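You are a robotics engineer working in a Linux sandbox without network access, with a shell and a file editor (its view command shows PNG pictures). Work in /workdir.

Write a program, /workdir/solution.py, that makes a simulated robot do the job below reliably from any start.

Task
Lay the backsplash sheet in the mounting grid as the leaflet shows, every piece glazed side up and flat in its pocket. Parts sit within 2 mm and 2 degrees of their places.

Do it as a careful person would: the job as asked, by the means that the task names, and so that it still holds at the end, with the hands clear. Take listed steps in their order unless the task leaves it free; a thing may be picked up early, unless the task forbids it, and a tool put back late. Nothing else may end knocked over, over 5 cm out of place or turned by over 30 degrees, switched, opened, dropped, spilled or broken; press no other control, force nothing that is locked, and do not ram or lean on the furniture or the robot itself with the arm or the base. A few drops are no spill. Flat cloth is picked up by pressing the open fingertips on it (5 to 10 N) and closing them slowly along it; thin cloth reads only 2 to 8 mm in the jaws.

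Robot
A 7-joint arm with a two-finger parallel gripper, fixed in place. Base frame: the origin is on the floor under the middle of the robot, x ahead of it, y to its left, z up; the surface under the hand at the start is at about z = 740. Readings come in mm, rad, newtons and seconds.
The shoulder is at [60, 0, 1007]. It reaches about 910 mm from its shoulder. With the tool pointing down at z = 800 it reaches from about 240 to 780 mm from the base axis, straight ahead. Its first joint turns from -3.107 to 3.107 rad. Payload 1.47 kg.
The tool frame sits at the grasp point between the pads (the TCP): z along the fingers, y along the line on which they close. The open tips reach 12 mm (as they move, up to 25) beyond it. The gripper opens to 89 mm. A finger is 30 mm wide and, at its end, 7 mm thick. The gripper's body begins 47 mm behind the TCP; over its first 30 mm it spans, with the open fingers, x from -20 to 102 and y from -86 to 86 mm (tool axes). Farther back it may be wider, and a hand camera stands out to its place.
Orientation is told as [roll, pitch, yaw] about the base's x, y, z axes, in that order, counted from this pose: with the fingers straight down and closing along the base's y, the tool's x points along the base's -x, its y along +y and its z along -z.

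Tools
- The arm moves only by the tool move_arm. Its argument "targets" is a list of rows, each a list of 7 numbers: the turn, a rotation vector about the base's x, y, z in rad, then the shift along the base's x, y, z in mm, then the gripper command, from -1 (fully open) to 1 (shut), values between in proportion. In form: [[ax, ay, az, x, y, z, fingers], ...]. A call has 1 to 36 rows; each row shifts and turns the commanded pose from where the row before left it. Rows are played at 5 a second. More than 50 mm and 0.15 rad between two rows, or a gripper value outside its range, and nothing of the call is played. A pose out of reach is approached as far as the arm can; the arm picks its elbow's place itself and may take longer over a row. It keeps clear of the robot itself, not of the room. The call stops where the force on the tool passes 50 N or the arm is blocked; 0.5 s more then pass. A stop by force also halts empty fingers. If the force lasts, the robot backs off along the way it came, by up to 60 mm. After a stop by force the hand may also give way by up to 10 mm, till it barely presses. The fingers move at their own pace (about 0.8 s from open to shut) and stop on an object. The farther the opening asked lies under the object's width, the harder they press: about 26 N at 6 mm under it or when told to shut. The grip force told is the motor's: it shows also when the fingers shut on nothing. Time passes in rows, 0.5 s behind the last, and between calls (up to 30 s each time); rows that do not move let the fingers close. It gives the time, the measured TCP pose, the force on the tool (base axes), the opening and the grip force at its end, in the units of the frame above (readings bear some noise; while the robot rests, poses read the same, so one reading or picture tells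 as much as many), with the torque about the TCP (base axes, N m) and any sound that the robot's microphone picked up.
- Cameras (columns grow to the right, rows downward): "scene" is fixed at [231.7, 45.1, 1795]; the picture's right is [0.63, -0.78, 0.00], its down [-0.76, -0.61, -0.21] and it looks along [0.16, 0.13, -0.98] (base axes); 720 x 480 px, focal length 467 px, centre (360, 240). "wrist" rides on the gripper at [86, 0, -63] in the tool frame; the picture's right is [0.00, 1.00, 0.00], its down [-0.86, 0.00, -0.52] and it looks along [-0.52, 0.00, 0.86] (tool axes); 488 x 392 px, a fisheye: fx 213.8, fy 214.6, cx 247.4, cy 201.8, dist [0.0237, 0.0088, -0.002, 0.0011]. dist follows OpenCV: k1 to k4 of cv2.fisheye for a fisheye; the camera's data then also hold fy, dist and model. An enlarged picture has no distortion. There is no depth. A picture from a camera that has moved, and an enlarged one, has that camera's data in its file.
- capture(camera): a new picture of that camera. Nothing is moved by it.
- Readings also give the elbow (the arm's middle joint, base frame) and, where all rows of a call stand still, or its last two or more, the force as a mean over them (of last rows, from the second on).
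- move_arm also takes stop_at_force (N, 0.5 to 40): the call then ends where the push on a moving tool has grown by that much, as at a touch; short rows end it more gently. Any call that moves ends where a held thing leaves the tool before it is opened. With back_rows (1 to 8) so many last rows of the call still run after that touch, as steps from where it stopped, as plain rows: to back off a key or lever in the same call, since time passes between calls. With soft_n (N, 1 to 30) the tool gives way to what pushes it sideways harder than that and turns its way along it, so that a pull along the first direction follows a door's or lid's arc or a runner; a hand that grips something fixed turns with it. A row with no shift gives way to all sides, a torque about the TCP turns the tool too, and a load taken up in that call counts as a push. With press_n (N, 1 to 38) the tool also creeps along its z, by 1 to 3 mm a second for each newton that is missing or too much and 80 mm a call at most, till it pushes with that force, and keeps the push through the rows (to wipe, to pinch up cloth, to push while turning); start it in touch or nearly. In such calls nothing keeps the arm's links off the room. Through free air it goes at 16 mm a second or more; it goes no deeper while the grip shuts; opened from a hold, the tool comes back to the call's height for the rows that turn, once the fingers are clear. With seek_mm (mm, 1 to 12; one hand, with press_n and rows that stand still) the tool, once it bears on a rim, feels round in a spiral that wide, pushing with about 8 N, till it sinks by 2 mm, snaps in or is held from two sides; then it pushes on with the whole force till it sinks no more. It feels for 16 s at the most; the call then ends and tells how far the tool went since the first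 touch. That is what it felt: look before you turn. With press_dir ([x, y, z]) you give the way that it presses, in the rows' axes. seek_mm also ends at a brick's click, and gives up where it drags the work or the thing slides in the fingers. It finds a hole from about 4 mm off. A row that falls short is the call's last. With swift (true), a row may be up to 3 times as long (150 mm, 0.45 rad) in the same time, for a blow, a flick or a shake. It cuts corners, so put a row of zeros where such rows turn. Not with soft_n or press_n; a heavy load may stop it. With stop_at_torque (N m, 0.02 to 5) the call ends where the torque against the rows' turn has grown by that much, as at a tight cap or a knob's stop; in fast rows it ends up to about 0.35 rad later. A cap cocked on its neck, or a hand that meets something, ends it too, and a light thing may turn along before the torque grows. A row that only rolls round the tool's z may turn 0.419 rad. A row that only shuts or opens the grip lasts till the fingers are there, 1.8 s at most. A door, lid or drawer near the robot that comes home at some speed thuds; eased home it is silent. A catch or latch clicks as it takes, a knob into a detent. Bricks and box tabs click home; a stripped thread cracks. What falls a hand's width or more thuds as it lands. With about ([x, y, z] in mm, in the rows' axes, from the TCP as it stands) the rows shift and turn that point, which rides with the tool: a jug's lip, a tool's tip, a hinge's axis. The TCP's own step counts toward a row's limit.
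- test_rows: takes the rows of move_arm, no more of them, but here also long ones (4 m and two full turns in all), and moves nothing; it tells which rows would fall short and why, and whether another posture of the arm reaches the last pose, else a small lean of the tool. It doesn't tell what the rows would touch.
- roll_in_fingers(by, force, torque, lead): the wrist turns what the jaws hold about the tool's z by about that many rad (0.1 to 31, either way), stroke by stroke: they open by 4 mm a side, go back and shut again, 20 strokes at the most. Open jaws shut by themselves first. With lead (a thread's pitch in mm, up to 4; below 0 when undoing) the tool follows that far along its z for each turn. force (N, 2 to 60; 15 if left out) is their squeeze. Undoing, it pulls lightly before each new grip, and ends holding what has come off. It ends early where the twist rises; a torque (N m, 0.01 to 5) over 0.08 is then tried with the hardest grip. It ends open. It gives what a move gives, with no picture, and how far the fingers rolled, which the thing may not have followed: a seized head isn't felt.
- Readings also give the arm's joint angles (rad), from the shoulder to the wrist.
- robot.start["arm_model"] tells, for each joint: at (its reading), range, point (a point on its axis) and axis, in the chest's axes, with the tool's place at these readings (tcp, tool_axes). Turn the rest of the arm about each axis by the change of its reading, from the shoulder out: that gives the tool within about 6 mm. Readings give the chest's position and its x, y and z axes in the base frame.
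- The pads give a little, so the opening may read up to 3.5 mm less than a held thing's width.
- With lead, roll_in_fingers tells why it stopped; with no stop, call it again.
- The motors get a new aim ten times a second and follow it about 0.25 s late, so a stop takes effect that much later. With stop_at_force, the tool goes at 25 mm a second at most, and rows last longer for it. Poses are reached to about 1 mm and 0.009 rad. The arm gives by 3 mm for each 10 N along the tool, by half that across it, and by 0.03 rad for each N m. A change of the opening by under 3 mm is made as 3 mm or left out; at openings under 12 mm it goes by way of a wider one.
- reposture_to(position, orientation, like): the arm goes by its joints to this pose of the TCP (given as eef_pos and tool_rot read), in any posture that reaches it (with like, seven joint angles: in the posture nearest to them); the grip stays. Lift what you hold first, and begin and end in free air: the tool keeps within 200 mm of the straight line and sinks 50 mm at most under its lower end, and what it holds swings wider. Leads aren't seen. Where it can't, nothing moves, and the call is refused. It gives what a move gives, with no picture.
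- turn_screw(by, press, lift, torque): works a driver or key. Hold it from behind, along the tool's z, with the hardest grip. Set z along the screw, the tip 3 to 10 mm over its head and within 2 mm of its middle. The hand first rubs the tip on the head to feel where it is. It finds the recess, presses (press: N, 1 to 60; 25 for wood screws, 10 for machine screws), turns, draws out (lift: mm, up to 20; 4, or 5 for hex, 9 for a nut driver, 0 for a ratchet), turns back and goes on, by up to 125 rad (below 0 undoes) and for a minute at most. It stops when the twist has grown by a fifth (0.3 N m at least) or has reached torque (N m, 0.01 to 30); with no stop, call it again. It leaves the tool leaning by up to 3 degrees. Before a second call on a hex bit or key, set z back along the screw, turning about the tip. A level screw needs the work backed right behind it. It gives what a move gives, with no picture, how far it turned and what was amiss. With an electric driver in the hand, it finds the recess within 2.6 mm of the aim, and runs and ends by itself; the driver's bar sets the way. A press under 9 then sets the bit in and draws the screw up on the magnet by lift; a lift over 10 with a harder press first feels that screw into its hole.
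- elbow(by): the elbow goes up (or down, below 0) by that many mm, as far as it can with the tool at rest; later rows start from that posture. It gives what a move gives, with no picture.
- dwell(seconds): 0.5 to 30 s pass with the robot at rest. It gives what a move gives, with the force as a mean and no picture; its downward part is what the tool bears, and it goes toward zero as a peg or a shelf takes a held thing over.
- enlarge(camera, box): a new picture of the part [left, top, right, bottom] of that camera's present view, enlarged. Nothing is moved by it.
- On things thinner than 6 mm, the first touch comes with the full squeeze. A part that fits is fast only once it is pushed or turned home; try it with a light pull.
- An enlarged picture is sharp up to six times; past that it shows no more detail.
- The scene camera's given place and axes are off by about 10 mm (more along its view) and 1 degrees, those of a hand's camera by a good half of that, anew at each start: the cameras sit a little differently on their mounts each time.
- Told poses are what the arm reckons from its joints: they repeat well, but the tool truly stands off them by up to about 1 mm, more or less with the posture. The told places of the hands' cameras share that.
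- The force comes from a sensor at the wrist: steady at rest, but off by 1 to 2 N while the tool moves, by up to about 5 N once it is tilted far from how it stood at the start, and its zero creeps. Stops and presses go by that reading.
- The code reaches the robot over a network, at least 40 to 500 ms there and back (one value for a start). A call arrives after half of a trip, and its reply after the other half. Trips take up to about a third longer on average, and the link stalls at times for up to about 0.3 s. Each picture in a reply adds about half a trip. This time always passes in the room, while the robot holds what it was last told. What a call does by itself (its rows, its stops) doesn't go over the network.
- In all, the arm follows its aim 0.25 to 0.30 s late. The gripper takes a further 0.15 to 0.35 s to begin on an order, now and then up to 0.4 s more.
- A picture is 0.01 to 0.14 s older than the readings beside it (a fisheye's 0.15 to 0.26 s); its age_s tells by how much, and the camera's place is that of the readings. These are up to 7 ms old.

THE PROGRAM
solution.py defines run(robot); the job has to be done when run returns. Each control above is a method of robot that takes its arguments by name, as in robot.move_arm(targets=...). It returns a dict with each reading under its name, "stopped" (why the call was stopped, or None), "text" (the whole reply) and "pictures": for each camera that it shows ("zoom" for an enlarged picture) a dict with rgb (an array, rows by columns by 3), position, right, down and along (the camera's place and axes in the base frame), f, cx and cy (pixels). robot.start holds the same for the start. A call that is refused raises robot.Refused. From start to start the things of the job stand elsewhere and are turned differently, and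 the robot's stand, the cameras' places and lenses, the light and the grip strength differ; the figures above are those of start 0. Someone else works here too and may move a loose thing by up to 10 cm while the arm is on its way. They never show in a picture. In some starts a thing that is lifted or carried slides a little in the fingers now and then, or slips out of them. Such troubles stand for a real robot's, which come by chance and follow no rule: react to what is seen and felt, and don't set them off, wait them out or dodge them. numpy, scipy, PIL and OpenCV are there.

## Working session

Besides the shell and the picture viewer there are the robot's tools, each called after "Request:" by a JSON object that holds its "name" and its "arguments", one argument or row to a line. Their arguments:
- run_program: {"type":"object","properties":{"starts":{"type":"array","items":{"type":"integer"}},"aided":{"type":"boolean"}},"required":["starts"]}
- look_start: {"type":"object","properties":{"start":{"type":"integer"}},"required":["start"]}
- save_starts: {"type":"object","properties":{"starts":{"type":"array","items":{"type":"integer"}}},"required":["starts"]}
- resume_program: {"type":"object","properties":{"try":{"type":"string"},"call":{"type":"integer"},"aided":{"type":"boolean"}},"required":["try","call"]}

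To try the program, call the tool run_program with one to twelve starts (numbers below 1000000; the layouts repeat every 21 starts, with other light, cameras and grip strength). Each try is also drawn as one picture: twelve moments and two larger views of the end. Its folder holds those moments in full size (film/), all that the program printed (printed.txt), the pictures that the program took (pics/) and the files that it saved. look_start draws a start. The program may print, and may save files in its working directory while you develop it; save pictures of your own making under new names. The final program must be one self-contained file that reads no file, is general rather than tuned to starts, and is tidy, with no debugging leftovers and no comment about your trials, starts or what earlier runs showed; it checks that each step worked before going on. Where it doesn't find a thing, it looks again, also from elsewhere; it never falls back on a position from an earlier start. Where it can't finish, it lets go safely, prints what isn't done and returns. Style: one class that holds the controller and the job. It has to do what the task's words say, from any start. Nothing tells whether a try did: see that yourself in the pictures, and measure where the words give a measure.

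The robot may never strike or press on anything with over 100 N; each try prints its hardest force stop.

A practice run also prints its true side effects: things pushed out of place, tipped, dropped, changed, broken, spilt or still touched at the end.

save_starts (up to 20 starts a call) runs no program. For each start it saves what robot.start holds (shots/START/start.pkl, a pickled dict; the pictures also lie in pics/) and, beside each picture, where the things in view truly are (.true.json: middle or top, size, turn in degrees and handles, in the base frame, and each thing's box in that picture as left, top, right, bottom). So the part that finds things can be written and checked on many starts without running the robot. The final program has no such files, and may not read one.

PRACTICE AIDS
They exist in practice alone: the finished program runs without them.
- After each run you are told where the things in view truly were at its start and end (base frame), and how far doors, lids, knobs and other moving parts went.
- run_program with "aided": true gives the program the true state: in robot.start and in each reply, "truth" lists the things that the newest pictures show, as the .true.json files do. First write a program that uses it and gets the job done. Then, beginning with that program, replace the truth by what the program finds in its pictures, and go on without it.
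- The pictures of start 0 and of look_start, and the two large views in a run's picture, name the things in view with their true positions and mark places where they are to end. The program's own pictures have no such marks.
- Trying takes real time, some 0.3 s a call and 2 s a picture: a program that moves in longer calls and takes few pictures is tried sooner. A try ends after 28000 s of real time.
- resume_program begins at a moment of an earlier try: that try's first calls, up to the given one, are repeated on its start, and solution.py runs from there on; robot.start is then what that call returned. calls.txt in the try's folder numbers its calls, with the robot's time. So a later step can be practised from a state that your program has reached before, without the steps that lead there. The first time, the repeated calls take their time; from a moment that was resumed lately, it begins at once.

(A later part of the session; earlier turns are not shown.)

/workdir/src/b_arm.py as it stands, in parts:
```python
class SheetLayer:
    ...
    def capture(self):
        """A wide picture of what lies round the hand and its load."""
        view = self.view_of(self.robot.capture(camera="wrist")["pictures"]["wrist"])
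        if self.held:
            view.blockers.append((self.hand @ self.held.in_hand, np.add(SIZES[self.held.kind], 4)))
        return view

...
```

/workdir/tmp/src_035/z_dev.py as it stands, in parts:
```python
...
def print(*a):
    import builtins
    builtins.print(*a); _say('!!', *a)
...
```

```bash
cd /workdir && grep -n "fill ===== trim" runs/041_start66/dev.txt runs/041_start55/dev.txt runs/040_start42/dev.txt | cut -c1-100; sed -n '/learn_bench/,/fill ===== trim/p' runs/041_start66/dev.txt | grep "locate\|pick\|drag" | cut -c1-110; for r in 041_start66 041_start55; do t=$(grep "fill ===== trim" runs/$r/dev.txt | awk '{print $5}' | sed 's/0$//'); grep -B1 "^[0-9]* $t" runs/$r/calls.txt; done; cat > solution.py <<'EOF'
def run(robot):
    r = robot.capture(camera="wrist")
    for t in r["truth"]:
        if "trim" in t["name"] and "board" not in t["name"]: print(t)
EOF
grep -h -A12 '"brass' shots/*/pics/*scene.true.json 2>/dev/null | head -30; ls shots | tr '\n' ' '
```

```text
runs/041_start66/dev.txt:40:   fill ===== trim t 146.70 [-0.04  0.14 -0.07  1.62] #30
runs/041_start55/dev.txt:35:   fill ===== trim t 131.30 [ 0.96 -0.05  0.02 -1.53] #27
runs/040_start42/dev.txt:36:   fill ===== trim t 124.00 [ 0.02  0.26 -0.15 -1.28] #28
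   locate trim [ 509.41 -393.59  751.96] yaw171.5 tilt4.8 | free [ 509.41 -393.59  751.96] yaw171.5 tilt23.2 0
   locate trim [ 507.99 -395.03  753.1 ] yaw171.2 tilt3.1 | free [ 507.99 -395.03  753.1 ] yaw171.2 tilt6.6 0.
   locate trim [ 508.25 -395.21  752.82] yaw171.2 tilt3.5 | free [ 508.25 -395.21  752.82] yaw171.2 tilt6.9 0.
   pick RAISED stopped in row 2: the held thing left the tool; the commanded pose is now the measured one [ 51
   locate trim [ 507.38 -398.12  746.19] yaw174.5 tilt0.0 | free [ 505.41 -395.61  753.09] yaw174.7 tilt25.7 0
   locate trim [ 507.24 -398.15  746.2 ] yaw174.6 tilt0.0 | free [ 506.98 -398.15  746.66] yaw174.6 tilt1.1 1.
   drag [  1.28 -15.95   0.  ] #21
   locate trim [ 510.03 -413.28  746.25] yaw-180.0 tilt0.0 | free [ 509.5  -413.22  744.88] yaw179.9 tilt4.1 0
   locate trim [ 510.02 -413.19  746.21] yaw180.0 tilt0.0 | free [ 509.99 -413.26  746.32] yaw180.0 tilt0.6 1.
   locate trim [ 509.98 -413.35  746.29] yaw-179.9 tilt0.0 | free [ 509.97 -413.38  746.45] yaw-179.9 tilt0.1 
   pick [ 0.    0.   20.92] pitch 0.00 open 12.20 19.30 [ 0.24  0.33 20.54] #26
90 144.9 s move_arm
91 146.7 s move_arm
76 129.4 s move_arm
77 131.3 s move_arm
{"time_s": 0.0, "things": [{"name": "tile mounting grid", "centre": [512.0, 152.0, 748.0], "size": [232.0, 276.0, 17.0], "yaw": -87.0, "tilt": 0, "foot_top_z": [740.0, 757.0], "box": [367, 142, 467, 287]}, {"name": "herringbone tile", "centre": [396.0, 350.0, 757.0], "size": [100.0, 48.0, 10.0], "yaw": -10.0, "tilt": 0, "foot_top_z": [752.0, 762.0], "box": [273, 193, 294, 223]}, {"name": "herringbone tile", "centre": [422.0, 429.0, 757.0], "size": [100.0, 48.0, 10.0], "yaw": -4.0, "tilt": 0, "foot_top_z": [752.0, 762.0], "box": [255, 152, 299, 195]}, {"name": "herringbone tile", "centre": [483.0, 536.0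, 757.0], "size": [100.0, 48.0, 10.0], "yaw": 106.0, "tilt": 0, "foot_top_z": [752.0, 762.0], "box": [236, 113, 282, 145]}, {"name": "herringbone tile", "centre": [548.0, 340.0, 757.0], "size": [100.0, 48.0, 10.0], "yaw": -4.0, "tilt": 0, "foot_top_z": [752.0, 762.0], "box": [337, 134, 361, 151]}, {"name": "herringbone tile", "centre": [387.0, -56.0, 757.0], "size": [100.0, 48.0, 10.0], "yaw": -5.0, "tilt": 0, "foot_top_z": [752.0, 762.0], "box": [426, 287, 459, 335]}, {"name": "herringbone tile", "centre": [431.0, -122.0, 757.0], "size": [100.0, 48.0, 10.0], "yaw": -5.0, "tilt": 0, "foot_top_z": [752.0, 762.0], "box": [449, 289, 495, 337]}, {"name": "accent tile", "centre": [521.0, 418.0, 757.0], "size": [48.0, 48.0, 10.0], "yaw": 114.0, "tilt": 0, "foot_top_z": [752.0, 762.0], "box": [295, 133, 319, 155]}, {"name": "accent tile", "centre": [556.0, -53.0, 757.0], "size": [48.0, 48.0, 10.0], "yaw": -5.0, "tilt": 0, "foot_top_z": [752.0, 762.0], "box": [463, 236, 493, 265]}, {"name": "accent tile", "centre": [548.0, -133.0, 757.0], "size": [48.0, 48.0, 10.0], "yaw": -5.0, "tilt": 0, "foot_top_z": [752.0, 762.0], "box": [490, 259, 520, 289]}, {"name": "accent tile", "centre": [561.0, 500.0, 757.0], "size": [48.0, 48.0, 10.0], "yaw": -4.0, "tilt": 0, "foot_top_z": [752.0, 762.0], "box": [277, 100, 305, 127]}, {"name": "pencil liner", "centre": [475.0, -189.0, 760.0], "size": [204.0, 16.0, 16.0], "yaw": -5.0, "tilt": 0, "foot_top_z": [752.0, 768.0], "box": [476, 279, 541, 353]}, {"name": "brass edge trim", "centre": [471.0, -235.0, 758.0], "size": [204.0, 12.0, 12.0], "yaw": -5.0, "tilt": 0, "foot_top_z": [752.0, 764.0], "box": [493, 294, 556, 367]}, {"name": "tile board", "centre": [488.0, 425.0, 746.0], "size": [244.0, 250.0, 12.0], "yaw": -94.0, "tilt": 0, "foot_top_z": [740.0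, 752.0], "box": [224, 89, 369, 205]}]}
--
{"time_s": 0.0, "things": [{"name": "tile mounting grid", "centre": [424.0, 409.0, 748.0], "size": [232.0, 276.0, 17.0], "yaw": -42.0, "tilt": 0, "foot_top_z": [740.0, 757.0], "box": [341, 143, 518, 321]}, {"name": "herringbone tile", "centre": [222.0, 529.0, 757.0], "size": [100.0, 48.0, 10.0], "yaw": 48.0, "tilt": 0, "foot_top_z": [752.0, 762.0], "box": [303, 147, 354, 199]}, {"name": "herringbone tile", "centre": [163.0, 583.0, 757.0], "size": [100.0, 48.0, 10.0], "yaw": 48.0, "tilt": 0, "foot_top_z": [752.0, 762.0], "box": [274, 121, 324, 173]}, {"name": "herringbone tile", "centre": [46.0, 634.0, 757.0], "size": [100.0, 48.0, 10.0], "yaw": -46.0, "tilt": 0, "foot_top_z": [752.0, 762.0], "box": [216, 98, 268, 149]}, {"name": "herringbone tile", "centre": [344.0, 679.0, 757.0], "size": [100.0, 48.0, 10.0], "yaw": 61.0, "tilt": 13, "foot_top_z": [740.0, 773.0], "box": [366, 75, 409, 125]}, {"name": "herringbone tile", "centre": [509.0, 232.0, 757.0], "size": [100.0, 48.0, 10.0], "yaw": 42.0, "tilt": 0, "foot_top_z": [752.0, 762.0], "box": [449, 293, 503, 346]}, {"name": "herringbone tile", "centre": [563.0, 172.0, 757.0], "size": [100.0, 48.0, 10.0], "yaw": 42.0, "tilt": 0, "foot_top_z": [752.0, 762.0], "box": [478, 323, 532, 377]}, {"name": "accent tile", "centre": [283.0, 749.0, 753.0], "size": [48.0, 48.0, 10.0], "yaw": -20.0, "tilt": 16, "foot_top_z": [740.0, 767.0], "box": [343, 54, 372, 83]}, {"name": "accent tile", "centre": [637.0, 350.0, 757.0], "size": [48.0, 48.0, 10.0], "yaw": -101.0, "tilt": 0, "foot_top_z": [752.0, 762.0], "box": [524, 244, 553, 273]}, {"name": "accent tile", "centre": [662.0, 267.0, 757.0], "size": [48.0, 48.0, 10.0], "yaw": -133.0, "tilt": 0, "foot_top_z": [752.0, 762.0], "box": [536, 283, 571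, 317]}, {"name": "accent tile", "centre": [201.0, 707.0, 757.0], "size": [48.0, 48.0, 10.0], "yaw": 17.0, "tilt": 0, "foot_top_z": [752.0, 762.0], "box": [303, 73, 332, 103]}, {"name": "pencil liner", "centre": [642.0, 159.0, 760.0], "size": [204.0, 16.0, 16.0], "yaw": 42.0, "tilt": 0, "foot_top_z": [752.0, 768.0], "box": [505, 317, 588, 396]}, {"name": "brass edge trim", "centre": [641.0, 98.0, 758.0], "size": [204.0, 12.0, 12.0], "yaw": -134.0, "tilt": 0, "foot_top_z": [752.0, 764.0], "box": [511, 348, 585, 431]}, {"name": "trim board", "centre": [603.0, 202.0, 746.0], "size": [244.0, 250.0, 12.0], "yaw": -48.0, "tilt": 0, "foot_top_z": [740.0, 752.0], "box": [435, 246, 613, 425]}]}
--
{"time_s": 0.0, "things": [{"name": "tile mounting grid", "centre": [561.0, 140.0, 748.0], "size": [232.0, 276.0, 17.0], "yaw": -87.0, "tilt": 0, "foot_top_z": [740.0, 757.0], "box": [283, 110, 442, 220]}, {"name": "herringbone tile", "centre": [476.0, 352.0, 757.0], "size": [100.0, 48.0, 10.0], "yaw": 0.0, "tilt": 0, "foot_top_z": [752.0, 762.0], "box": [303, 248, 340, 295]}, {"name": "herringbone tile", "centre": [508.0, 454.0, 757.0], "size": [100.0, 48.0, 10.0], "yaw": 167.0, "tilt": 0, "foot_top_z": [752.0, 762.0], "box": [262, 271, 306, 322]}, {"name": "herringbone tile", "centre": [513.0, 566.0, 755.0], "size": [100.0, 48.0, 10.0], "yaw": -122.0, "tilt": 11, "foot_top_z": [740.0, 770.0], "box": [220, 316, 271, 352]}, {"name": "herringbone tile", "centre": [608.0, 352.0, 757.0], "size": [100.0, 48.0, 10.0], "yaw": 0.0, "tilt": 0, "foot_top_z": [752.0, 762.0], "box": [259, 210, 307, 255]}, {"name": "herringbone tile", "centre": [477.0, -56.0, 757.0], "size": [100.0, 48.0, 10.0], "yaw": 2.0, "tilt": 0, "foot_top_z": [752.0, 762.0], "box": [423, 121, 465, 145]}, {"name": "herringbone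 tile", "centre": [480.0, -136.0, 757.0], "size": [100.0, 48.0, 10.0], "yaw": 2.0, "tilt": 0, "foot_top_z": [752.0, 762.0], "box": [444, 97, 491, 137]}, {"name": "accent tile", "centre": [610.0, 432.0, 757.0], "size": [48.0, 48.0, 10.0], "yaw": 0.0, "tilt": 0, "foot_top_z": [752.0, 762.0], "box": [241, 243, 272, 274]}, {"name": "accent tile", "centre": [664.0, -85.0, 753.0], "size": [48.0, 48.0, 10.0], "yaw": -178.0, "tilt": 21, "foot_top_z": [740.0, 766.0], "box": [379, 75, 407, 98]}, {"name": "accent tile", "centre": [578.0, -64.0, 757.0], "size": [48.0, 48.0, 10.0], "yaw": -37.0, "tilt": 0, "foot_top_z": [752.0, 762.0], "box": [403, 101, 427, 125]}, {"name": "accent tile", "centre": [412.0, 542.0, 755.0], "size": [48.0, 48.0, 10.0], "yaw": 148.0, "tilt": 19, "foot_top_z": [740.0, 771.0], "box": [274, 343, 303, 373]}, {"name": "pencil liner", "centre": [531.0, -197.0, 760.0], "size": [204.0, 16.0, 16.0], "yaw": 2.0, "tilt": 0, "foot_top_z": [752.0, 768.0], "box": [430, 58, 504, 114]}, {"name": "brass edge trim", "centre": [532.0, -243.0, 758.0], "size": [204.0, 12.0, 12.0], "yaw": 2.0, "tilt": 0, "foot_top_z": [752.0, 764.0], "box": [443, 46, 515, 100]}, {"name": "tile board", "centre": [542.0, 432.0, 746.0], "size": [244.0, 250.0, 12.0], "yaw": -90.0, "tilt": 0, "foot_top_z": [740.0, 752.0], "box": [199, 204, 351, 352]}]}
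--
{"time_s": 0.0, "things": [{"name": "tile mounting grid", "centre": [366.0, 391.0, 748.0], "size": [232.0, 276.0, 17.0], "yaw": -44.0, "tilt": 0, "foot_top_z": [740.0, 757.0], "box": [334, 186, 459, 312]}, {"name": "herringbone tile", "centre": [143.0, 463.0, 757.0], "size": [100.0, 48.0, 10.0], "yaw": 24.0, "tilt": 0, "foot_top_z": [752.0, 762.0], "box": [260, 228, 307, 277]}, {"name": "herringbone tile", "centre": [106.0, 551.0, 757.0], "size": [100.0, 48.0, 10.0], "yaw": 43.0, "tilt": 0, "foot_top_z": [752.0, 762.0], "box": [232, 202, 270, 250]}, {"name": "herringbone tile", "centre": [73.0, 649.0, 757.0], "size": [100.0, 48.0, 10.0], "yaw": -151.0, "tilt": 0, "foot_top_z": [752.0, 762.0], "box": [197, 172, 242, 218]}, {"name": "herringbone tile", "centre": [257.0, 583.0, 757.0], "size": [100.0, 48.0, 10.0], "yaw": 43.0, "tilt": 0, "foot_top_z": [752.0, 762.0], "box": [289, 162, 320, 208]}, {"name": "herringbone tile", "centre": [546.0, 279.0, 757.0], "size": [100.0, 48.0, 10.0], "yaw": -38.0, "tilt": 0, "foot_top_z": [752.0, 762.0], "box": [465, 228, 514, 257]}, {"name": "herringbone tile", "centre": [531.0, 155.0, 757.0], "size": [100.0, 48.0, 10.0], "yaw": 48.0, "tilt": 0, "foot_top_z": [752.0, 762.0], "box": [498, 270, 530, 322]}, {"name": "accent tile", "centre": [210.0, 671.0, 757.0], "size": [48.0, 48.0, 10.0], "yaw": -44.0, "tilt": 0, "foot_top_z": [752.0, 762.0], "box": [259, 149, 286, 174]}, {"name": "accent tile", "centre": [592.0, 351.0, 753.0], "size": [48.0, 48.0, 10.0], "yaw": 57.0, "tilt": 19, "foot_top_z": [740.0, 767.0], "box": [479, 196, 502, 217]}, {"name": "accent tile", "centre": [641.0, 303.0, 754.0], "size": [48.0, 48.0, 10.0], "yaw": -123.0, "tilt": 21, "foot_top_z": [740.0, 769.0], "box": [510, 205, 533, 226]}, {"name": "accent tile", "centre":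 [-2.0, 581.0, 757.0], "size": [48.0, 48.0, 10.0], "yaw": 105.0, "tilt": 0, "foot_top_z": [752.0, 762.0], "box": [185, 220, 216, 251]}, {"name": "pencil liner", "centre": [612.0, 149.0, 760.0], "size": [204.0, 16.0, 16.0], "yaw": 48.0, "tilt": 0, "foot_top_z": [752.0, 768.0], "box": [536, 235, 562, 328]}, {"name": "brass edge trim", "centre": [646.0, 118.0, 758.0], "size": [204.0, 12.0, 12.0], "yaw": 48.0, "tilt": 0, "foot_top_z": [752.0, 764.0], "box": [559, 240, 582, 334]}, {"name": "tile board", "centre": [154.0, 596.0, 746.0], "size": [244.0, 250.0, 12.0], "yaw": -47.0, "tilt": 0, "foot_top_z": [740.0, 752.0], "box": [193, 137, 321, 269]}, {"name": "trim board", "centre": [569.0, 188.0, 746.0], "size": [244.0, 250.0, 12.0], "yaw": -42.0, "tilt": 0, "foot_top_z": [740.0, 752.0], "box": [451, 208, 587, 347]}, {"name": "backsplash leaflet", "centre": [648.0, 570.0, 873.0], "size": [420.0, 193.0, 265.0], "yaw": -35.0, "tilt": 0, "foot_top_z": [740.0, 1005.0], "box": [371, 18, 589, 168]}]}
--
{"time_s": 0.0, "things": [{"name": "tile mounting grid", "centre": [404.0, 434.0, 748.0], "size": [232.0, 276.0, 17.0], "yaw": -43.0, "tilt": 0, "foot_top_z": [740.0, 757.0], "box": [298, 153, 427, 293]}, {"name": "herringbone tile", "centre": [229.0, 515.0, 757.0], "size": [100.0, 48.0, 10.0], "yaw": 45.0, "tilt": 0, "foot_top_z": [752.0, 762.0], "box": [259, 237, 283, 254]}, {"name": "herringbone tile", "centre": [172.0, 571.0, 757.0], "size": [100.0, 48.0, 10.0], "yaw": 45.0, "tilt": 0, "foot_top_z": [752.0, 762.0], "box": [224, 197, 258, 245]}, {"name": "herringbone tile", "centre": [123.0, 666.0, 757.0], "size": [100.0, 48.0, 10.0], "yaw": -6.0, "tilt": 0, "foot_top_z": [752.0, 762.0], "box": [176, 178, 226, 215]}, {"name": "herringbone tile", "centre": [322.0, 608.0, 757.0], "size":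 [100.0, 48.0, 10.0], "yaw": 45.0, "tilt": 0, "foot_top_z": [752.0, 762.0]}, {"name": "herringbone tile", "centre": [501.0, 271.0, 757.0], "size": [100.0, 48.0, 10.0], "yaw": 46.0, "tilt": 0, "foot_top_z": [752.0, 762.0], "box": [425, 236, 456, 286]}, {"name": "herringbone tile", "centre": [559.0, 215.0, 757.0], "size": [100.0, 48.0, 10.0], "yaw": 46.0, "tilt": 0, "foot_top_z": [752.0, 762.0], "box": [462, 244, 493, 294]}, {"name": "accent tile", "centre": [292.0, 675.0, 757.0], "size": [48.0, 48.0, 10.0], "yaw": -67.0, "tilt": 0, "foot_top_z": [752.0, 762.0], "box": [251, 142, 277, 171]}, {"name": "accent tile", "centre": [606.0, 376.0, 757.0], "size": [48.0, 48.0, 10.0], "yaw": 86.0, "tilt": 0, "foot_top_z": [752.0, 762.0], "box": [441, 182, 470, 211]}, {"name": "accent tile", "centre": [675.0, 334.0, 757.0], "size": [48.0, 48.0, 10.0], "yaw": -162.0, "tilt": 0, "foot_top_z": [752.0, 762.0], "box": [477, 182, 507, 212]}, {"name": "accent tile", "centre": [191.0, 783.0, 753.0], "size": [48.0, 48.0, 10.0], "yaw": -17.0, "tilt": 16, "foot_top_z": [740.0, 767.0], "box": [194, 127, 217, 153]}, {"name": "pencil liner", "centre": [639.0, 207.0, 760.0], "size": [204.0, 16.0, 16.0], "yaw": 46.0, "tilt": 0, "foot_top_z": [752.0, 768.0], "box": [498, 207, 523, 300]}, {"name": "brass edge trim", "centre": [754.0, 215.0, 755.0], "size": [204.0, 12.0, 12.0], "yaw": 25.0, "tilt": 13, "foot_top_z": [740.0, 770.0], "box": [526, 187, 577, 263]}, {"name": "tile board", "centre": [219.0, 618.0, 746.0], "size": [244.0, 250.0, 12.0], "yaw": -45.0, "tilt": 0, "foot_top_z": [740.0, 752.0], "box": [181, 131, 293, 261]}, {"name": "backsplash leaflet", "centre": [570.0, 722.0, 873.0], "size": [420.0, 193.0, 265.0], "yaw": -34.0, "tilt": 0, "foot_top_z": [740.0, 1005.0], "box": [257, 0, 469, 127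]}, {"name": "trim board", "centre": [597.0, 248.0, 746.0], "size": [244.0, 250.0, 12.0], "yaw": -44.0, "tilt": 0, "foot_top_z": [740.0, 752.0], "box": [416, 183, 548, 317]}]}
--
{"time_s": 0.0, "things": [{"name": "tile mounting grid", "centre": [330.0, 396.0, 748.0], "size": [232.0, 276.0, 17.0], "yaw": -40.0, "tilt": 0, "foot_top_z": [740.0, 757.0], "box": [312, 126, 452, 308]}, {"name": "herringbone tile", "centre": [113.0, 482.0, 757.0], "size": [100.0, 48.0, 10.0], "yaw": 46.0, "tilt": 0, "foot_top_z": [752.0, 762.0], "box": [242, 270, 283, 326]}, {"name": "herringbone tile", "centre": [28.0, 509.0, 757.0], "size": [100.0, 48.0, 10.0], "yaw": 40.0, "tilt": 0, "foot_top_z": [752.0, 762.0], "box": [206, 299, 242, 360]}, {"name": "herringbone tile", "centre": [69.0, 619.0, 757.0], "size": [100.0, 48.0, 10.0], "yaw": -40.0, "tilt": 0, "foot_top_z": [752.0, 762.0], "box": [153, 257, 215, 302]}, {"name": "herringbone tile", "centre": [204.0, 577.0, 757.0], "size": [100.0, 48.0, 10.0], "yaw": 46.0, "tilt": 0, "foot_top_z": [752.0, 762.0]}, {"name": "herringbone tile", "centre": [421.0, 181.0, 757.0], "size": [100.0, 48.0, 10.0], "yaw": 57.0, "tilt": 0, "foot_top_z": [752.0, 762.0], "box": [467, 197, 519, 258]}, {"name": "herringbone tile", "centre": [488.0, 138.0, 757.0], "size": [100.0, 48.0, 10.0], "yaw": 57.0, "tilt": 0, "foot_top_z": [752.0, 762.0], "box": [506, 177, 558, 237]}, {"name": "accent tile", "centre": [175.0, 650.0, 757.0], "size": [48.0, 48.0, 10.0], "yaw": 98.0, "tilt": 0, "foot_top_z": [752.0, 762.0], "box": [183, 203, 217, 237]}, {"name": "accent tile", "centre": [501.0, 324.0, 757.0], "size": [48.0, 48.0, 10.0], "yaw": -63.0, "tilt": 0, "foot_top_z": [752.0, 762.0], "box": [431, 140, 458, 167]}, {"name": "accent tile", "centre": [552.0, 238.0, 757.0],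 "size": [48.0, 48.0, 10.0], "yaw": 57.0, "tilt": 0, "foot_top_z": [752.0, 762.0], "box": [480, 135, 516, 170]}, {"name": "accent tile", "centre": [125.0, 754.0, 753.0], "size": [48.0, 48.0, 10.0], "yaw": -71.0, "tilt": 16, "foot_top_z": [740.0, 767.0], "box": [121, 202, 156, 231]}, {"name": "pencil liner", "centre": [568.0, 147.0, 760.0], "size": [204.0, 16.0, 16.0], "yaw": 57.0, "tilt": 0, "foot_top_z": [752.0, 768.0], "box": [514, 118, 582, 218]}, {"name": "brass edge trim", "centre": [607.0, 122.0, 758.0], "size": [204.0, 12.0, 12.0], "yaw": 57.0, "tilt": 0, "foot_top_z": [752.0, 764.0], "box": [537, 107, 602, 206]}, {"name": "tile board", "centre": [101.0, 585.0, 746.0], "size": [244.0, 250.0, 12.0], "yaw": -44.0, "tilt": 0, "foot_top_z": [740.0, 752.0], "box": [129, 203, 295, 361]}, {"name": "backsplash leaflet", "centre": [530.0, 625.0, 873.0], "size": [420.0, 193.0, 265.0], "yaw": -48.0, "tilt": 0, "foot_top_z": [740.0, 1005.0], "box": [157, 0, 430, 127]}]}
< truncated lines 30-37 >
...name": "brass edge trim", "centre": [638.0, 136.0, 758.0], "size": [204.0, 12.0, 12.0], "yaw": 48.0, "tilt": 0, "foot_top_z": [752.0, 764.0], "box": [362, 89, 427, 113]}, {"name": "tile board", "centre": [160.0, 586.0, 746.0], "size": [244.0, 250.0, 12.0], "yaw": -46.0, "tilt": 0, "foot_top_z": [740.0, 752.0], "box": [251, 246, 371, 369]}]}
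--
{"time_s": 0.0, "things": [{"name": "tile mounting grid", "centre": [384.0, 308.0, 748.0], "size": [232.0, 276.0, 17.0], "yaw": -39.0, "tilt": 0, "foot_top_z": [740.0, 757.0], "box": [259, 151, 396, 272]}, {"name": "herringbone tile", "centre": [166.0, 348.0, 757.0], "size": [100.0, 48.0, 10.0], "yaw": 44.0, "tilt": 0, "foot_top_z": [752.0, 762.0], "box": [306, 274, 352, 314]}, {"name": "herringbone tile", "centre": [127.0, 456.0, 757.0], "size": [100.0, 48.0, 10.0], "yaw": 46.0, "tilt": 0, "foot_top_z": [752.0, 762.0], "box": [263, 300, 310, 340]}, {"name": "herringbone tile", "centre": [70.0, 512.0, 757.0], "size": [100.0, 48.0, 10.0], "yaw": 46.0, "tilt": 0, "foot_top_z": [752.0, 762.0], "box": [243, 329, 290, 371]}, {"name": "herringbone tile", "centre": [276.0, 494.0, 757.0], "size": [100.0, 48.0, 10.0], "yaw": 46.0, "tilt": 0, "foot_top_z": [752.0, 762.0], "box": [239, 244, 284, 282]}, {"name": "herringbone tile", "centre": [492.0, 138.0, 757.0], "size": [100.0, 48.0, 10.0], "yaw": 40.0, "tilt": 0, "foot_top_z": [752.0, 762.0], "box": [363, 141, 404, 176]}, {"name": "herringbone tile", "centre": [544.0, 77.0, 757.0], "size": [100.0, 48.0, 10.0], "yaw": 40.0, "tilt": 0, "foot_top_z": [752.0, 762.0], "box": [381, 121, 421, 154]}, {"name": "accent tile", "centre": [182.0, 559.0, 757.0], "size": [48.0, 48.0, 10.0], "yaw": 29.0, "tilt": 0, "foot_top_z": [752.0, 762.0], "box": [226, 292, 254, 320]}, {"name": "accent tile", "centre": [582.0, 214.0, 757.0], "size": [48.0, 48.0, 10.0], "yaw": 40.0, "tilt": 0, "foot_top_z": [752.0, 762.0], "box": [336, 123, 361, 146]}, {"name": "accent tile", "centre": [635.0, 140.0, 757.0], "size": [48.0, 48.0, 10.0], "yaw": 110.0, "tilt": 0, "foot_top_z": [752.0, 762.0], "box": [359, 102, 383, 124]}, {"name": "accent tile", "centre": [155.0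, 657.0, 757.0], "size": [48.0, 48.0, 10.0], "yaw": 32.0, "tilt": 0, "foot_top_z": [752.0, 762.0], "box": [185, 311, 215, 341]}, {"name": "pencil liner", "centre": [623.0, 61.0, 760.0], "size": [204.0, 16.0, 16.0], "yaw": 40.0, "tilt": 0, "foot_top_z": [752.0, 768.0], "box": [369, 88, 432, 134]}, {"name": "brass edge trim", "centre": [652.0, 26.0, 758.0], "size": [204.0, 12.0, 12.0], "yaw": 40.0, "tilt": 0, "foot_top_z": [752.0, 764.0], "box": [379, 79, 433, 119]}, {"name": "trim board", "centre": [585.0, 105.0, 746.0], "size": [244.0, 250.0, 12.0], "yaw": -50.0, "tilt": 0, "foot_top_z": [740.0, 752.0], "box": [324, 75, 450, 187]}]}
--
{"time_s": 0.0, "things": [{"name": "tile mounting grid", "centre": [350.0, 339.0, 748.0], "size": [232.0, 276.0, 17.0], "yaw": -46.0, "tilt": 0, "foot_top_z": [740.0, 757.0], "box": [313, 137, 470, 296]}, {"name": "herringbone tile", "centre": [151.0, 444.0, 757.0], "size": [100.0, 48.0, 10.0], "yaw": 42.0, "tilt": 0, "foot_top_z": [752.0, 762.0], "box": [272, 160, 318, 207]}, {"name": "herringbone tile", "centre": [3.0, 503.0, 754.0], "size": [100.0, 48.0, 10.0], "yaw": -56.0, "tilt": 17, "foot_top_z": [740.0, 767.0], "box": [202, 147, 248, 194]}, {"name": "herringbone tile", "centre": [45.0, 613.0, 757.0], "size": [100.0, 48.0, 10.0], "yaw": 54.0, "tilt": 0, "foot_top_z": [752.0, 762.0], "box": [217, 98, 257, 145]}, {"name": "herringbone tile", "centre": [249.0, 532.0, 757.0], "size": [100.0, 48.0, 10.0], "yaw": 42.0, "tilt": 0, "foot_top_z": [752.0, 762.0], "box": [310, 117, 354, 163]}, {"name": "herringbone tile", "centre": [436.0, 174.0, 757.0], "size": [100.0, 48.0, 10.0], "yaw": 42.0, "tilt": 0, "foot_top_z": [752.0, 762.0], "box": [425, 255, 470, 305]}, {"name": "herringbone tile", "centre": [489.0, 114.0, 757.0], "size": [100.0,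 48.0, 10.0], "yaw": 42.0, "tilt": 0, "foot_top_z": [752.0, 762.0], "box": [455, 278, 501, 329]}, {"name": "accent tile", "centre": [197.0, 593.0, 757.0], "size": [48.0, 48.0, 10.0], "yaw": 42.0, "tilt": 0, "foot_top_z": [752.0, 762.0], "box": [290, 104, 319, 133]}, {"name": "accent tile", "centre": [550.0, 265.0, 757.0], "size": [48.0, 48.0, 10.0], "yaw": -170.0, "tilt": 0, "foot_top_z": [752.0, 762.0], "box": [474, 215, 504, 243]}, {"name": "accent tile", "centre": [577.0, 193.0, 757.0], "size": [48.0, 48.0, 10.0], "yaw": 42.0, "tilt": 0, "foot_top_z": [752.0, 762.0], "box": [494, 244, 525, 275]}, {"name": "accent tile", "centre": [154.0, 725.0, 756.0], "size": [48.0, 48.0, 10.0], "yaw": -169.0, "tilt": 28, "foot_top_z": [740.0, 771.0], "box": [265, 60, 290, 80]}, {"name": "pencil liner", "centre": [569.0, 101.0, 760.0], "size": [204.0, 16.0, 16.0], "yaw": 42.0, "tilt": 0, "foot_top_z": [752.0, 768.0], "box": [486, 262, 547, 344]}, {"name": "brass edge trim", "centre": [599.0, 67.0, 758.0], "size": [204.0, 12.0, 12.0], "yaw": 42.0, "tilt": 0, "foot_top_z": [752.0, 764.0], "box": [505, 275, 564, 357]}, {"name": "trim board", "centre": [530.0, 144.0, 746.0], "size": [244.0, 250.0, 12.0], "yaw": -48.0, "tilt": 0, "foot_top_z": [740.0, 752.0], "box": [412, 208, 572, 369]}]}
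--
{"time_s": 0.0, "things": [{"name": "tile mounting grid", "centre": [418.0, 436.0, 748.0], "size": [232.0, 276.0, 17.0], "yaw": -45.0, "tilt": 0, "foot_top_z": [740.0, 757.0], "box": [335, 127, 496, 288]}, {"name": "herringbone tile", "centre": [219.0, 512.0, 757.0], "size": [100.0, 48.0, 10.0], "yaw": 128.0, "tilt": 0, "foot_top_z": [752.0, 762.0], "box": [298, 155, 345, 202]}, {"name": "herringbone tile", "centre": [161.0, 611.0, 757.0], "size": [100.0, 48.0, 10.0], "yaw": 47.0, "tilt": 0, "foot_top_z": [752.0, 762.0], "box": [269, 115, 314, 162]}, {"name": "herringbone tile", "centre": [61.0, 640.0, 755.0], "size": [100.0, 48.0, 10.0], "yaw": 18.0, "tilt": 13, "foot_top_z": [740.0, 770.0], "box": [222, 112, 270, 149]}, {"name": "herringbone tile", "centre": [334.0, 599.0, 757.0], "size": [100.0, 48.0, 10.0], "yaw": 68.0, "tilt": 0, "foot_top_z": [752.0, 762.0], "box": [353, 113, 386, 161]}, {"name": "herringbone tile", "centre": [505.0, 261.0, 757.0], "size": [100.0, 48.0, 10.0], "yaw": 45.0, "tilt": 0, "foot_top_z": [752.0, 762.0], "box": [443, 256, 489, 306]}, {"name": "herringbone tile", "centre": [562.0, 205.0, 757.0], "size": [100.0, 48.0, 10.0], "yaw": 45.0, "tilt": 0, "foot_top_z": [752.0, 762.0], "box": [472, 280, 519, 331]}, {"name": "accent tile", "centre": [270.0, 659.0, 757.0], "size": [48.0, 48.0, 10.0], "yaw": 44.0, "tilt": 0, "foot_top_z": [752.0, 762.0], "box": [324, 99, 354, 128]}, {"name": "accent tile", "centre": [620.0, 404.0, 755.0], "size": [48.0, 48.0, 10.0], "yaw": 159.0, "tilt": 19, "foot_top_z": [740.0, 770.0], "box": [497, 198, 521, 224]}, {"name": "accent tile", "centre": [645.0, 288.0, 757.0], "size": [48.0, 48.0, 10.0], "yaw": 45.0, "tilt": 0, "foot_top_z": [752.0, 762.0], "box": [513, 247, 545, 278]}, {"name": "accent tile", "centre":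 [257.0, 750.0, 757.0], "size": [48.0, 48.0, 10.0], "yaw": -57.0, "tilt": 0, "foot_top_z": [752.0, 762.0], "box": [315, 62, 344, 91]}, {"name": "pencil liner", "centre": [642.0, 195.0, 760.0], "size": [204.0, 16.0, 16.0], "yaw": 45.0, "tilt": 0, "foot_top_z": [752.0, 768.0], "box": [502, 266, 567, 346]}, {"name": "brass edge trim", "centre": [675.0, 163.0, 758.0], "size": [204.0, 12.0, 12.0], "yaw": 45.0, "tilt": 0, "foot_top_z": [752.0, 764.0], "box": [520, 281, 583, 360]}, {"name": "trim board", "centre": [601.0, 236.0, 746.0], "size": [244.0, 250.0, 12.0], "yaw": -45.0, "tilt": 0, "foot_top_z": [740.0, 752.0], "box": [430, 212, 591, 372]}]}
--
{"time_s": 0.0, "things": [{"name": "tile mounting grid", "centre": [491.0, 18.0, 748.0], "size": [232.0, 276.0, 17.0], "yaw": -85.0, "tilt": 0, "foot_top_z": [740.0, 757.0], "box": [218, 181, 433, 323]}, {"name": "herringbone tile", "centre": [439.0, 209.0, 757.0], "size": [100.0, 48.0, 10.0], "yaw": -1.0, "tilt": 0, "foot_top_z": [752.0, 762.0], "box": [214, 179, 275, 213]}, {"name": "herringbone tile", "centre": [412.0, 288.0, 757.0], "size": [100.0, 48.0, 10.0], "yaw": 158.0, "tilt": 0, "foot_top_z": [752.0, 762.0], "box": [185, 168, 241, 193]}, {"name": "herringbone tile", "centre": [390.0, 419.0, 756.0], "size": [100.0, 48.0, 10.0], "yaw": -71.0, "tilt": 11, "foot_top_z": [740.0, 772.0], "box": [150, 144, 201, 165]}, {"name": "herringbone tile", "centre": [571.0, 207.0, 757.0], "size": [100.0, 48.0, 10.0], "yaw": -1.0, "tilt": 0, "foot_top_z": [752.0, 762.0], "box": [278, 157, 336, 189]}, {"name": "herringbone tile", "centre": [442.0, -173.0, 757.0], "size": [100.0, 48.0, 10.0], "yaw": 0.0, "tilt": 0, "foot_top_z": [752.0, 762.0], "box": [330, 295, 405, 347]}, {"name": "herringbone tile", "centre": [597.0, -157.0, 757.0],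 "size": [100.0, 48.0, 10.0], "yaw": 173.0, "tilt": 0, "foot_top_z": [752.0, 762.0], "box": [407, 252, 477, 294]}, {"name": "accent tile", "centre": [574.0, 287.0, 757.0], "size": [48.0, 48.0, 10.0], "yaw": -1.0, "tilt": 0, "foot_top_z": [752.0, 762.0], "box": [272, 143, 304, 165]}, {"name": "accent tile", "centre": [630.0, -265.0, 753.0], "size": [48.0, 48.0, 10.0], "yaw": -93.0, "tilt": 19, "foot_top_z": [740.0, 766.0], "box": [484, 292, 529, 320]}, {"name": "accent tile", "centre": [560.0, -253.0, 757.0], "size": [48.0, 48.0, 10.0], "yaw": 0.0, "tilt": 0, "foot_top_z": [752.0, 762.0], "box": [442, 300, 489, 338]}, {"name": "accent tile", "centre": [535.0, 356.0, 757.0], "size": [48.0, 48.0, 10.0], "yaw": -79.0, "tilt": 0, "foot_top_z": [752.0, 762.0], "box": [238, 135, 271, 156]}, {"name": "pencil liner", "centre": [492.0, -316.0, 760.0], "size": [204.0, 16.0, 16.0], "yaw": 0.0, "tilt": 0, "foot_top_z": [752.0, 768.0], "box": [395, 327, 519, 410]}, {"name": "brass edge trim", "centre": [509.0, -394.0, 753.0], "size": [204.0, 12.0, 12.0], "yaw": -8.0, "tilt": 20, "foot_top_z": [740.0, 766.0], "box": [439, 372, 576, 437]}, {"name": "backsplash leaflet", "centre": [771.0, 47.0, 873.0], "size": [420.0, 193.0, 265.0], "yaw": -91.0, "tilt": 0, "foot_top_z": [740.0, 1005.0], "box": [340, 7, 576, 263]}, {"name": "tile board", "centre": [506.0, 288.0, 746.0], "size": [244.0, 250.0, 12.0], "yaw": -91.0, "tilt": 0, "foot_top_z": [740.0, 752.0], "box": [175, 123, 345, 225]}, {"name": "trim board", "centre": [492.0, -258.0, 746.0], "size": [244.0, 250.0, 12.0], "yaw": -90.0, "tilt": 0, "foot_top_z": [740.0, 752.0], "box": [310, 279, 559, 457]}]}
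--
{"time_s": 0.0, "things": [{"name": "tile mounting grid", "centre": [446.0, 407.0, 748.0], "size": [232.0, 276.0, 17.0], "yaw": -42.0, "tilt": 0, "foot_top_z": [740.0, 757.0], "box": [309, 154, 465, 322]}, {"name": "herringbone tile", "centre": [249.0, 497.0, 757.0], "size": [100.0, 48.0, 10.0], "yaw": 43.0, "tilt": 0, "foot_top_z": [752.0, 762.0], "box": [244, 221, 288, 282]}, {"name": "herringbone tile", "centre": [217.0, 587.0, 757.0], "size": [100.0, 48.0, 10.0], "yaw": -147.0, "tilt": 0, "foot_top_z": [752.0, 762.0], "box": [201, 187, 252, 249]}, {"name": "herringbone tile", "centre": [130.0, 523.0, 754.0], "size": [100.0, 48.0, 10.0], "yaw": -34.0, "tilt": 16, "foot_top_z": [740.0, 769.0], "box": [171, 258, 229, 288]}, {"name": "herringbone tile", "centre": [164.0, 659.0, 757.0], "size": [100.0, 48.0, 10.0], "yaw": 63.0, "tilt": 0, "foot_top_z": [752.0, 762.0], "box": [166, 171, 195, 227]}, {"name": "herringbone tile", "centre": [537.0, 198.0, 757.0], "size": [100.0, 48.0, 10.0], "yaw": 49.0, "tilt": 0, "foot_top_z": [752.0, 762.0]}, {"name": "herringbone tile", "centre": [597.0, 146.0, 757.0], "size": [100.0, 48.0, 10.0], "yaw": 49.0, "tilt": 0, "foot_top_z": [752.0, 762.0], "box": [524, 291, 559, 353]}, {"name": "accent tile", "centre": [338.0, 677.0, 757.0], "size": [48.0, 48.0, 10.0], "yaw": 104.0, "tilt": 0, "foot_top_z": [752.0, 762.0], "box": [243, 125, 280, 162]}, {"name": "accent tile", "centre": [649.0, 351.0, 753.0], "size": [48.0, 48.0, 10.0], "yaw": -31.0, "tilt": 17, "foot_top_z": [740.0, 766.0], "box": [486, 196, 516, 222]}, {"name": "accent tile", "centre": [691.0, 280.0, 757.0], "size": [48.0, 48.0, 10.0], "yaw": 123.0, "tilt": 0, "foot_top_z": [752.0, 762.0], "box": [525, 212, 561, 247]}, {"name": "accent tile", "centre": [289.0, 745.0, 755.0],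 "size": [48.0, 48.0, 10.0], "yaw": -82.0, "tilt": 18, "foot_top_z": [740.0, 770.0], "box": [201, 111, 238, 142]}, {"name": "pencil liner", "centre": [678.0, 143.0, 760.0], "size": [204.0, 16.0, 16.0], "yaw": 49.0, "tilt": 0, "foot_top_z": [752.0, 768.0], "box": [569, 241, 593, 359]}, {"name": "brass edge trim", "centre": [713.0, 113.0, 758.0], "size": [204.0, 12.0, 12.0], "yaw": 49.0, "tilt": 0, "foot_top_z": [752.0, 764.0], "box": [597, 246, 617, 363]}, {"name": "trim board", "centre": [634.0, 181.0, 746.0], "size": [244.0, 250.0, 12.0], "yaw": -41.0, "tilt": 0, "foot_top_z": [740.0, 752.0], "box": [480, 214, 622, 378]}]}
--
0 1 10 11 12 13 14 15 16 17 18 19 2 3 4 5 6 7 8 9 
```

```bash
cd /workdir && cat solution.py && ls && wc -l src/*.py && cat build.sh
```

```text
def run(robot):
    r = robot.capture(camera="wrist")
    for t in r["truth"]:
        if "trim" in t["name"] and "board" not in t["name"]: print(t)
__pycache__
build.sh
dev
pics
runs
shots
solution.py
src
start0
tmp
  131 src/a_head.py
  260 src/b_arm.py
  254 src/c_see.py
  209 src/d_find.py
  228 src/e_plan.py
  580 src/f_job.py
   73 src/z_dev.py
 1735 total
#!/bin/bash
cd /workdir/src
if [ "$1" = dev ]; then cat a_head.py b_arm.py c_see.py d_find.py e_plan.py f_job.py z_dev.py > ../solution.py
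else cat a_head.py b_arm.py c_see.py d_find.py e_plan.py f_job.py | grep -v 'self\.debug\|self\.marks\|self\.trail' | sed -e :a -e '/^\n*$/{$d;N;ba' -e '}' > ../solution.py; fi
python3 -m py_compile ../solution.py && wc -l ../solution.py
```

Request:
{"name": "resume_program", "arguments": {
  "try": "041_start66",
  "call": 91,
  "aided": true
}}

```text
start 66: the program ran to its end; ended at 147 s after 1 calls; force stops 0; side effects: none; picture: runs/042_start66/film.png
truly, at the start (base frame, mm): tile mounting grid middle [491.0, 18.0, 748.0], turned -85.0 degrees; herringbone tile middle [439.0, 209.0, 757.0], turned -1.0 degrees; herringbone tile middle [412.0, 288.0, 757.0], turned 158.0 degrees; herringbone tile middle [390.0, 419.0, 756.0], turned -71.0 degrees; herringbone tile middle [571.0, 207.0, 757.0], turned -1.0 degrees; herringbone tile middle [442.0, -173.0, 757.0], turned 0.0 degrees; herringbone tile middle [597.0, -157.0, 757.0], turned 173.0 degrees; accent tile middle [574.0, 287.0, 757.0], turned -1.0 degrees; accent tile middle [630.0, -265.0, 753.0], turned -93.0 degrees; accent tile middle [560.0, -253.0, 757.0], turned 0.0 degrees; accent tile middle [535.0, 356.0, 757.0], turned -79.0 degrees; pencil liner middle [492.0, -316.0, 760.0], turned 0.0 degrees; brass edge trim middle [509.0, -394.0, 753.0], turned -8.0 degrees; tile board middle [506.0, 288.0, 746.0], turned -91.0 degrees; backsplash leaflet middle [771.0, 47.0, 873.0], turned -91.0 degrees
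truly, at the end (base frame, mm): tile mounting grid middle [491.0, 18.0, 748.0], turned -85.0 degrees; herringbone tile middle [439.0, 209.0, 757.0], turned -1.0 degrees; herringbone tile middle [412.0, 288.0, 757.0], turned 158.0 degrees; herringbone tile middle [390.0, 419.0, 756.0], turned -71.0 degrees; herringbone tile middle [571.0, 207.0, 757.0], turned -1.0 degrees; herringbone tile middle [442.0, -173.0, 757.0], turned 0.0 degrees; herringbone tile middle [597.0, -157.0, 757.0], turned 173.0 degrees; accent tile middle [574.0, 287.0, 757.0], turned -1.0 degrees; accent tile middle [630.0, -265.0, 753.0], turned -93.0 degrees; accent tile middle [560.0, -253.0, 757.0], turned 0.0 degrees; accent tile middle [535.0, 356.0, 757.0], turned -79.0 degrees; pencil liner middle [492.0, -316.0, 760.0], turned 0.0 degrees; brass edge trim middle [609.0, 28.0, 758.0], turned -85.0 degrees; backsplash leaflet middle [771.0, 47.0, 873.0], turned -91.0 degrees; tile board middle [506.0, 288.0, 746.0], turned -91.0 degrees; trim board middle [492.0, -258.0, 746.0], turned -90.0 degrees
{'name': 'brass edge trim', 'centre': [609.0, 28.0, 758.0], 'size': [204.0, 12.0, 12.0], 'yaw': -85.0, 'tilt': 0, 'foot_top_z': [752.0, 764.0]}
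```

Request:
{"name": "resume_program", "arguments": {
  "try": "041_start55",
  "call": 77,
  "aided": true
}}

```text
start 55: the program ran to its end; ended at 132 s after 1 calls; force stops 0; side effects: none; picture: runs/043_start55/film.png
truly, at the start (base frame, mm): tile mounting grid middle [330.0, 396.0, 748.0], turned -40.0 degrees; herringbone tile middle [113.0, 482.0, 757.0], turned 46.0 degrees; herringbone tile middle [28.0, 509.0, 757.0], turned 40.0 degrees; herringbone tile middle [69.0, 619.0, 757.0], turned -40.0 degrees; herringbone tile middle [204.0, 577.0, 757.0], turned 46.0 degrees; herringbone tile middle [421.0, 181.0, 757.0], turned 57.0 degrees; herringbone tile middle [488.0, 138.0, 757.0], turned 57.0 degrees; accent tile middle [175.0, 650.0, 757.0], turned 98.0 degrees; accent tile middle [501.0, 324.0, 757.0], turned -63.0 degrees; accent tile middle [552.0, 238.0, 757.0], turned 57.0 degrees; accent tile middle [125.0, 754.0, 753.0], turned -71.0 degrees; pencil liner middle [568.0, 147.0, 760.0], turned 57.0 degrees; brass edge trim middle [607.0, 122.0, 758.0], turned 57.0 degrees; trim board middle [520.0, 178.0, 746.0], turned -33.0 degrees
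truly, at the end (base frame, mm): tile mounting grid middle [330.0, 396.0, 748.0], turned -40.0 degrees; herringbone tile middle [113.0, 482.0, 757.0], turned 46.0 degrees; herringbone tile middle [28.0, 509.0, 757.0], turned 40.0 degrees; herringbone tile middle [69.0, 619.0, 757.0], turned -40.0 degrees; herringbone tile middle [204.0, 577.0, 757.0], turned 46.0 degrees; herringbone tile middle [421.0, 181.0, 757.0], turned 57.0 degrees; herringbone tile middle [488.0, 138.0, 757.0], turned 57.0 degrees; accent tile middle [175.0, 650.0, 757.0], turned 98.0 degrees; accent tile middle [501.0, 324.0, 757.0], turned -63.0 degrees; accent tile middle [552.0, 238.0, 757.0], turned 57.0 degrees; accent tile middle [125.0, 754.0, 753.0], turned -71.0 degrees; pencil liner middle [568.0, 147.0, 760.0], turned 57.0 degrees; brass edge trim middle [406.0, 486.0, 758.0], turned 140.0 degrees; backsplash leaflet middle [530.0, 625.0, 873.0], turned -48.0 degrees; trim board middle [520.0, 178.0, 746.0], turned -33.0 degrees; tile board middle [101.0, 585.0, 746.0], turned -44.0 degrees
{'name': 'brass edge trim', 'centre': [406.0, 486.0, 758.0], 'size': [204.0, 12.0, 12.0], 'yaw': 140.0, 'tilt': 0, 'foot_top_z': [752.0, 764.0]}
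```

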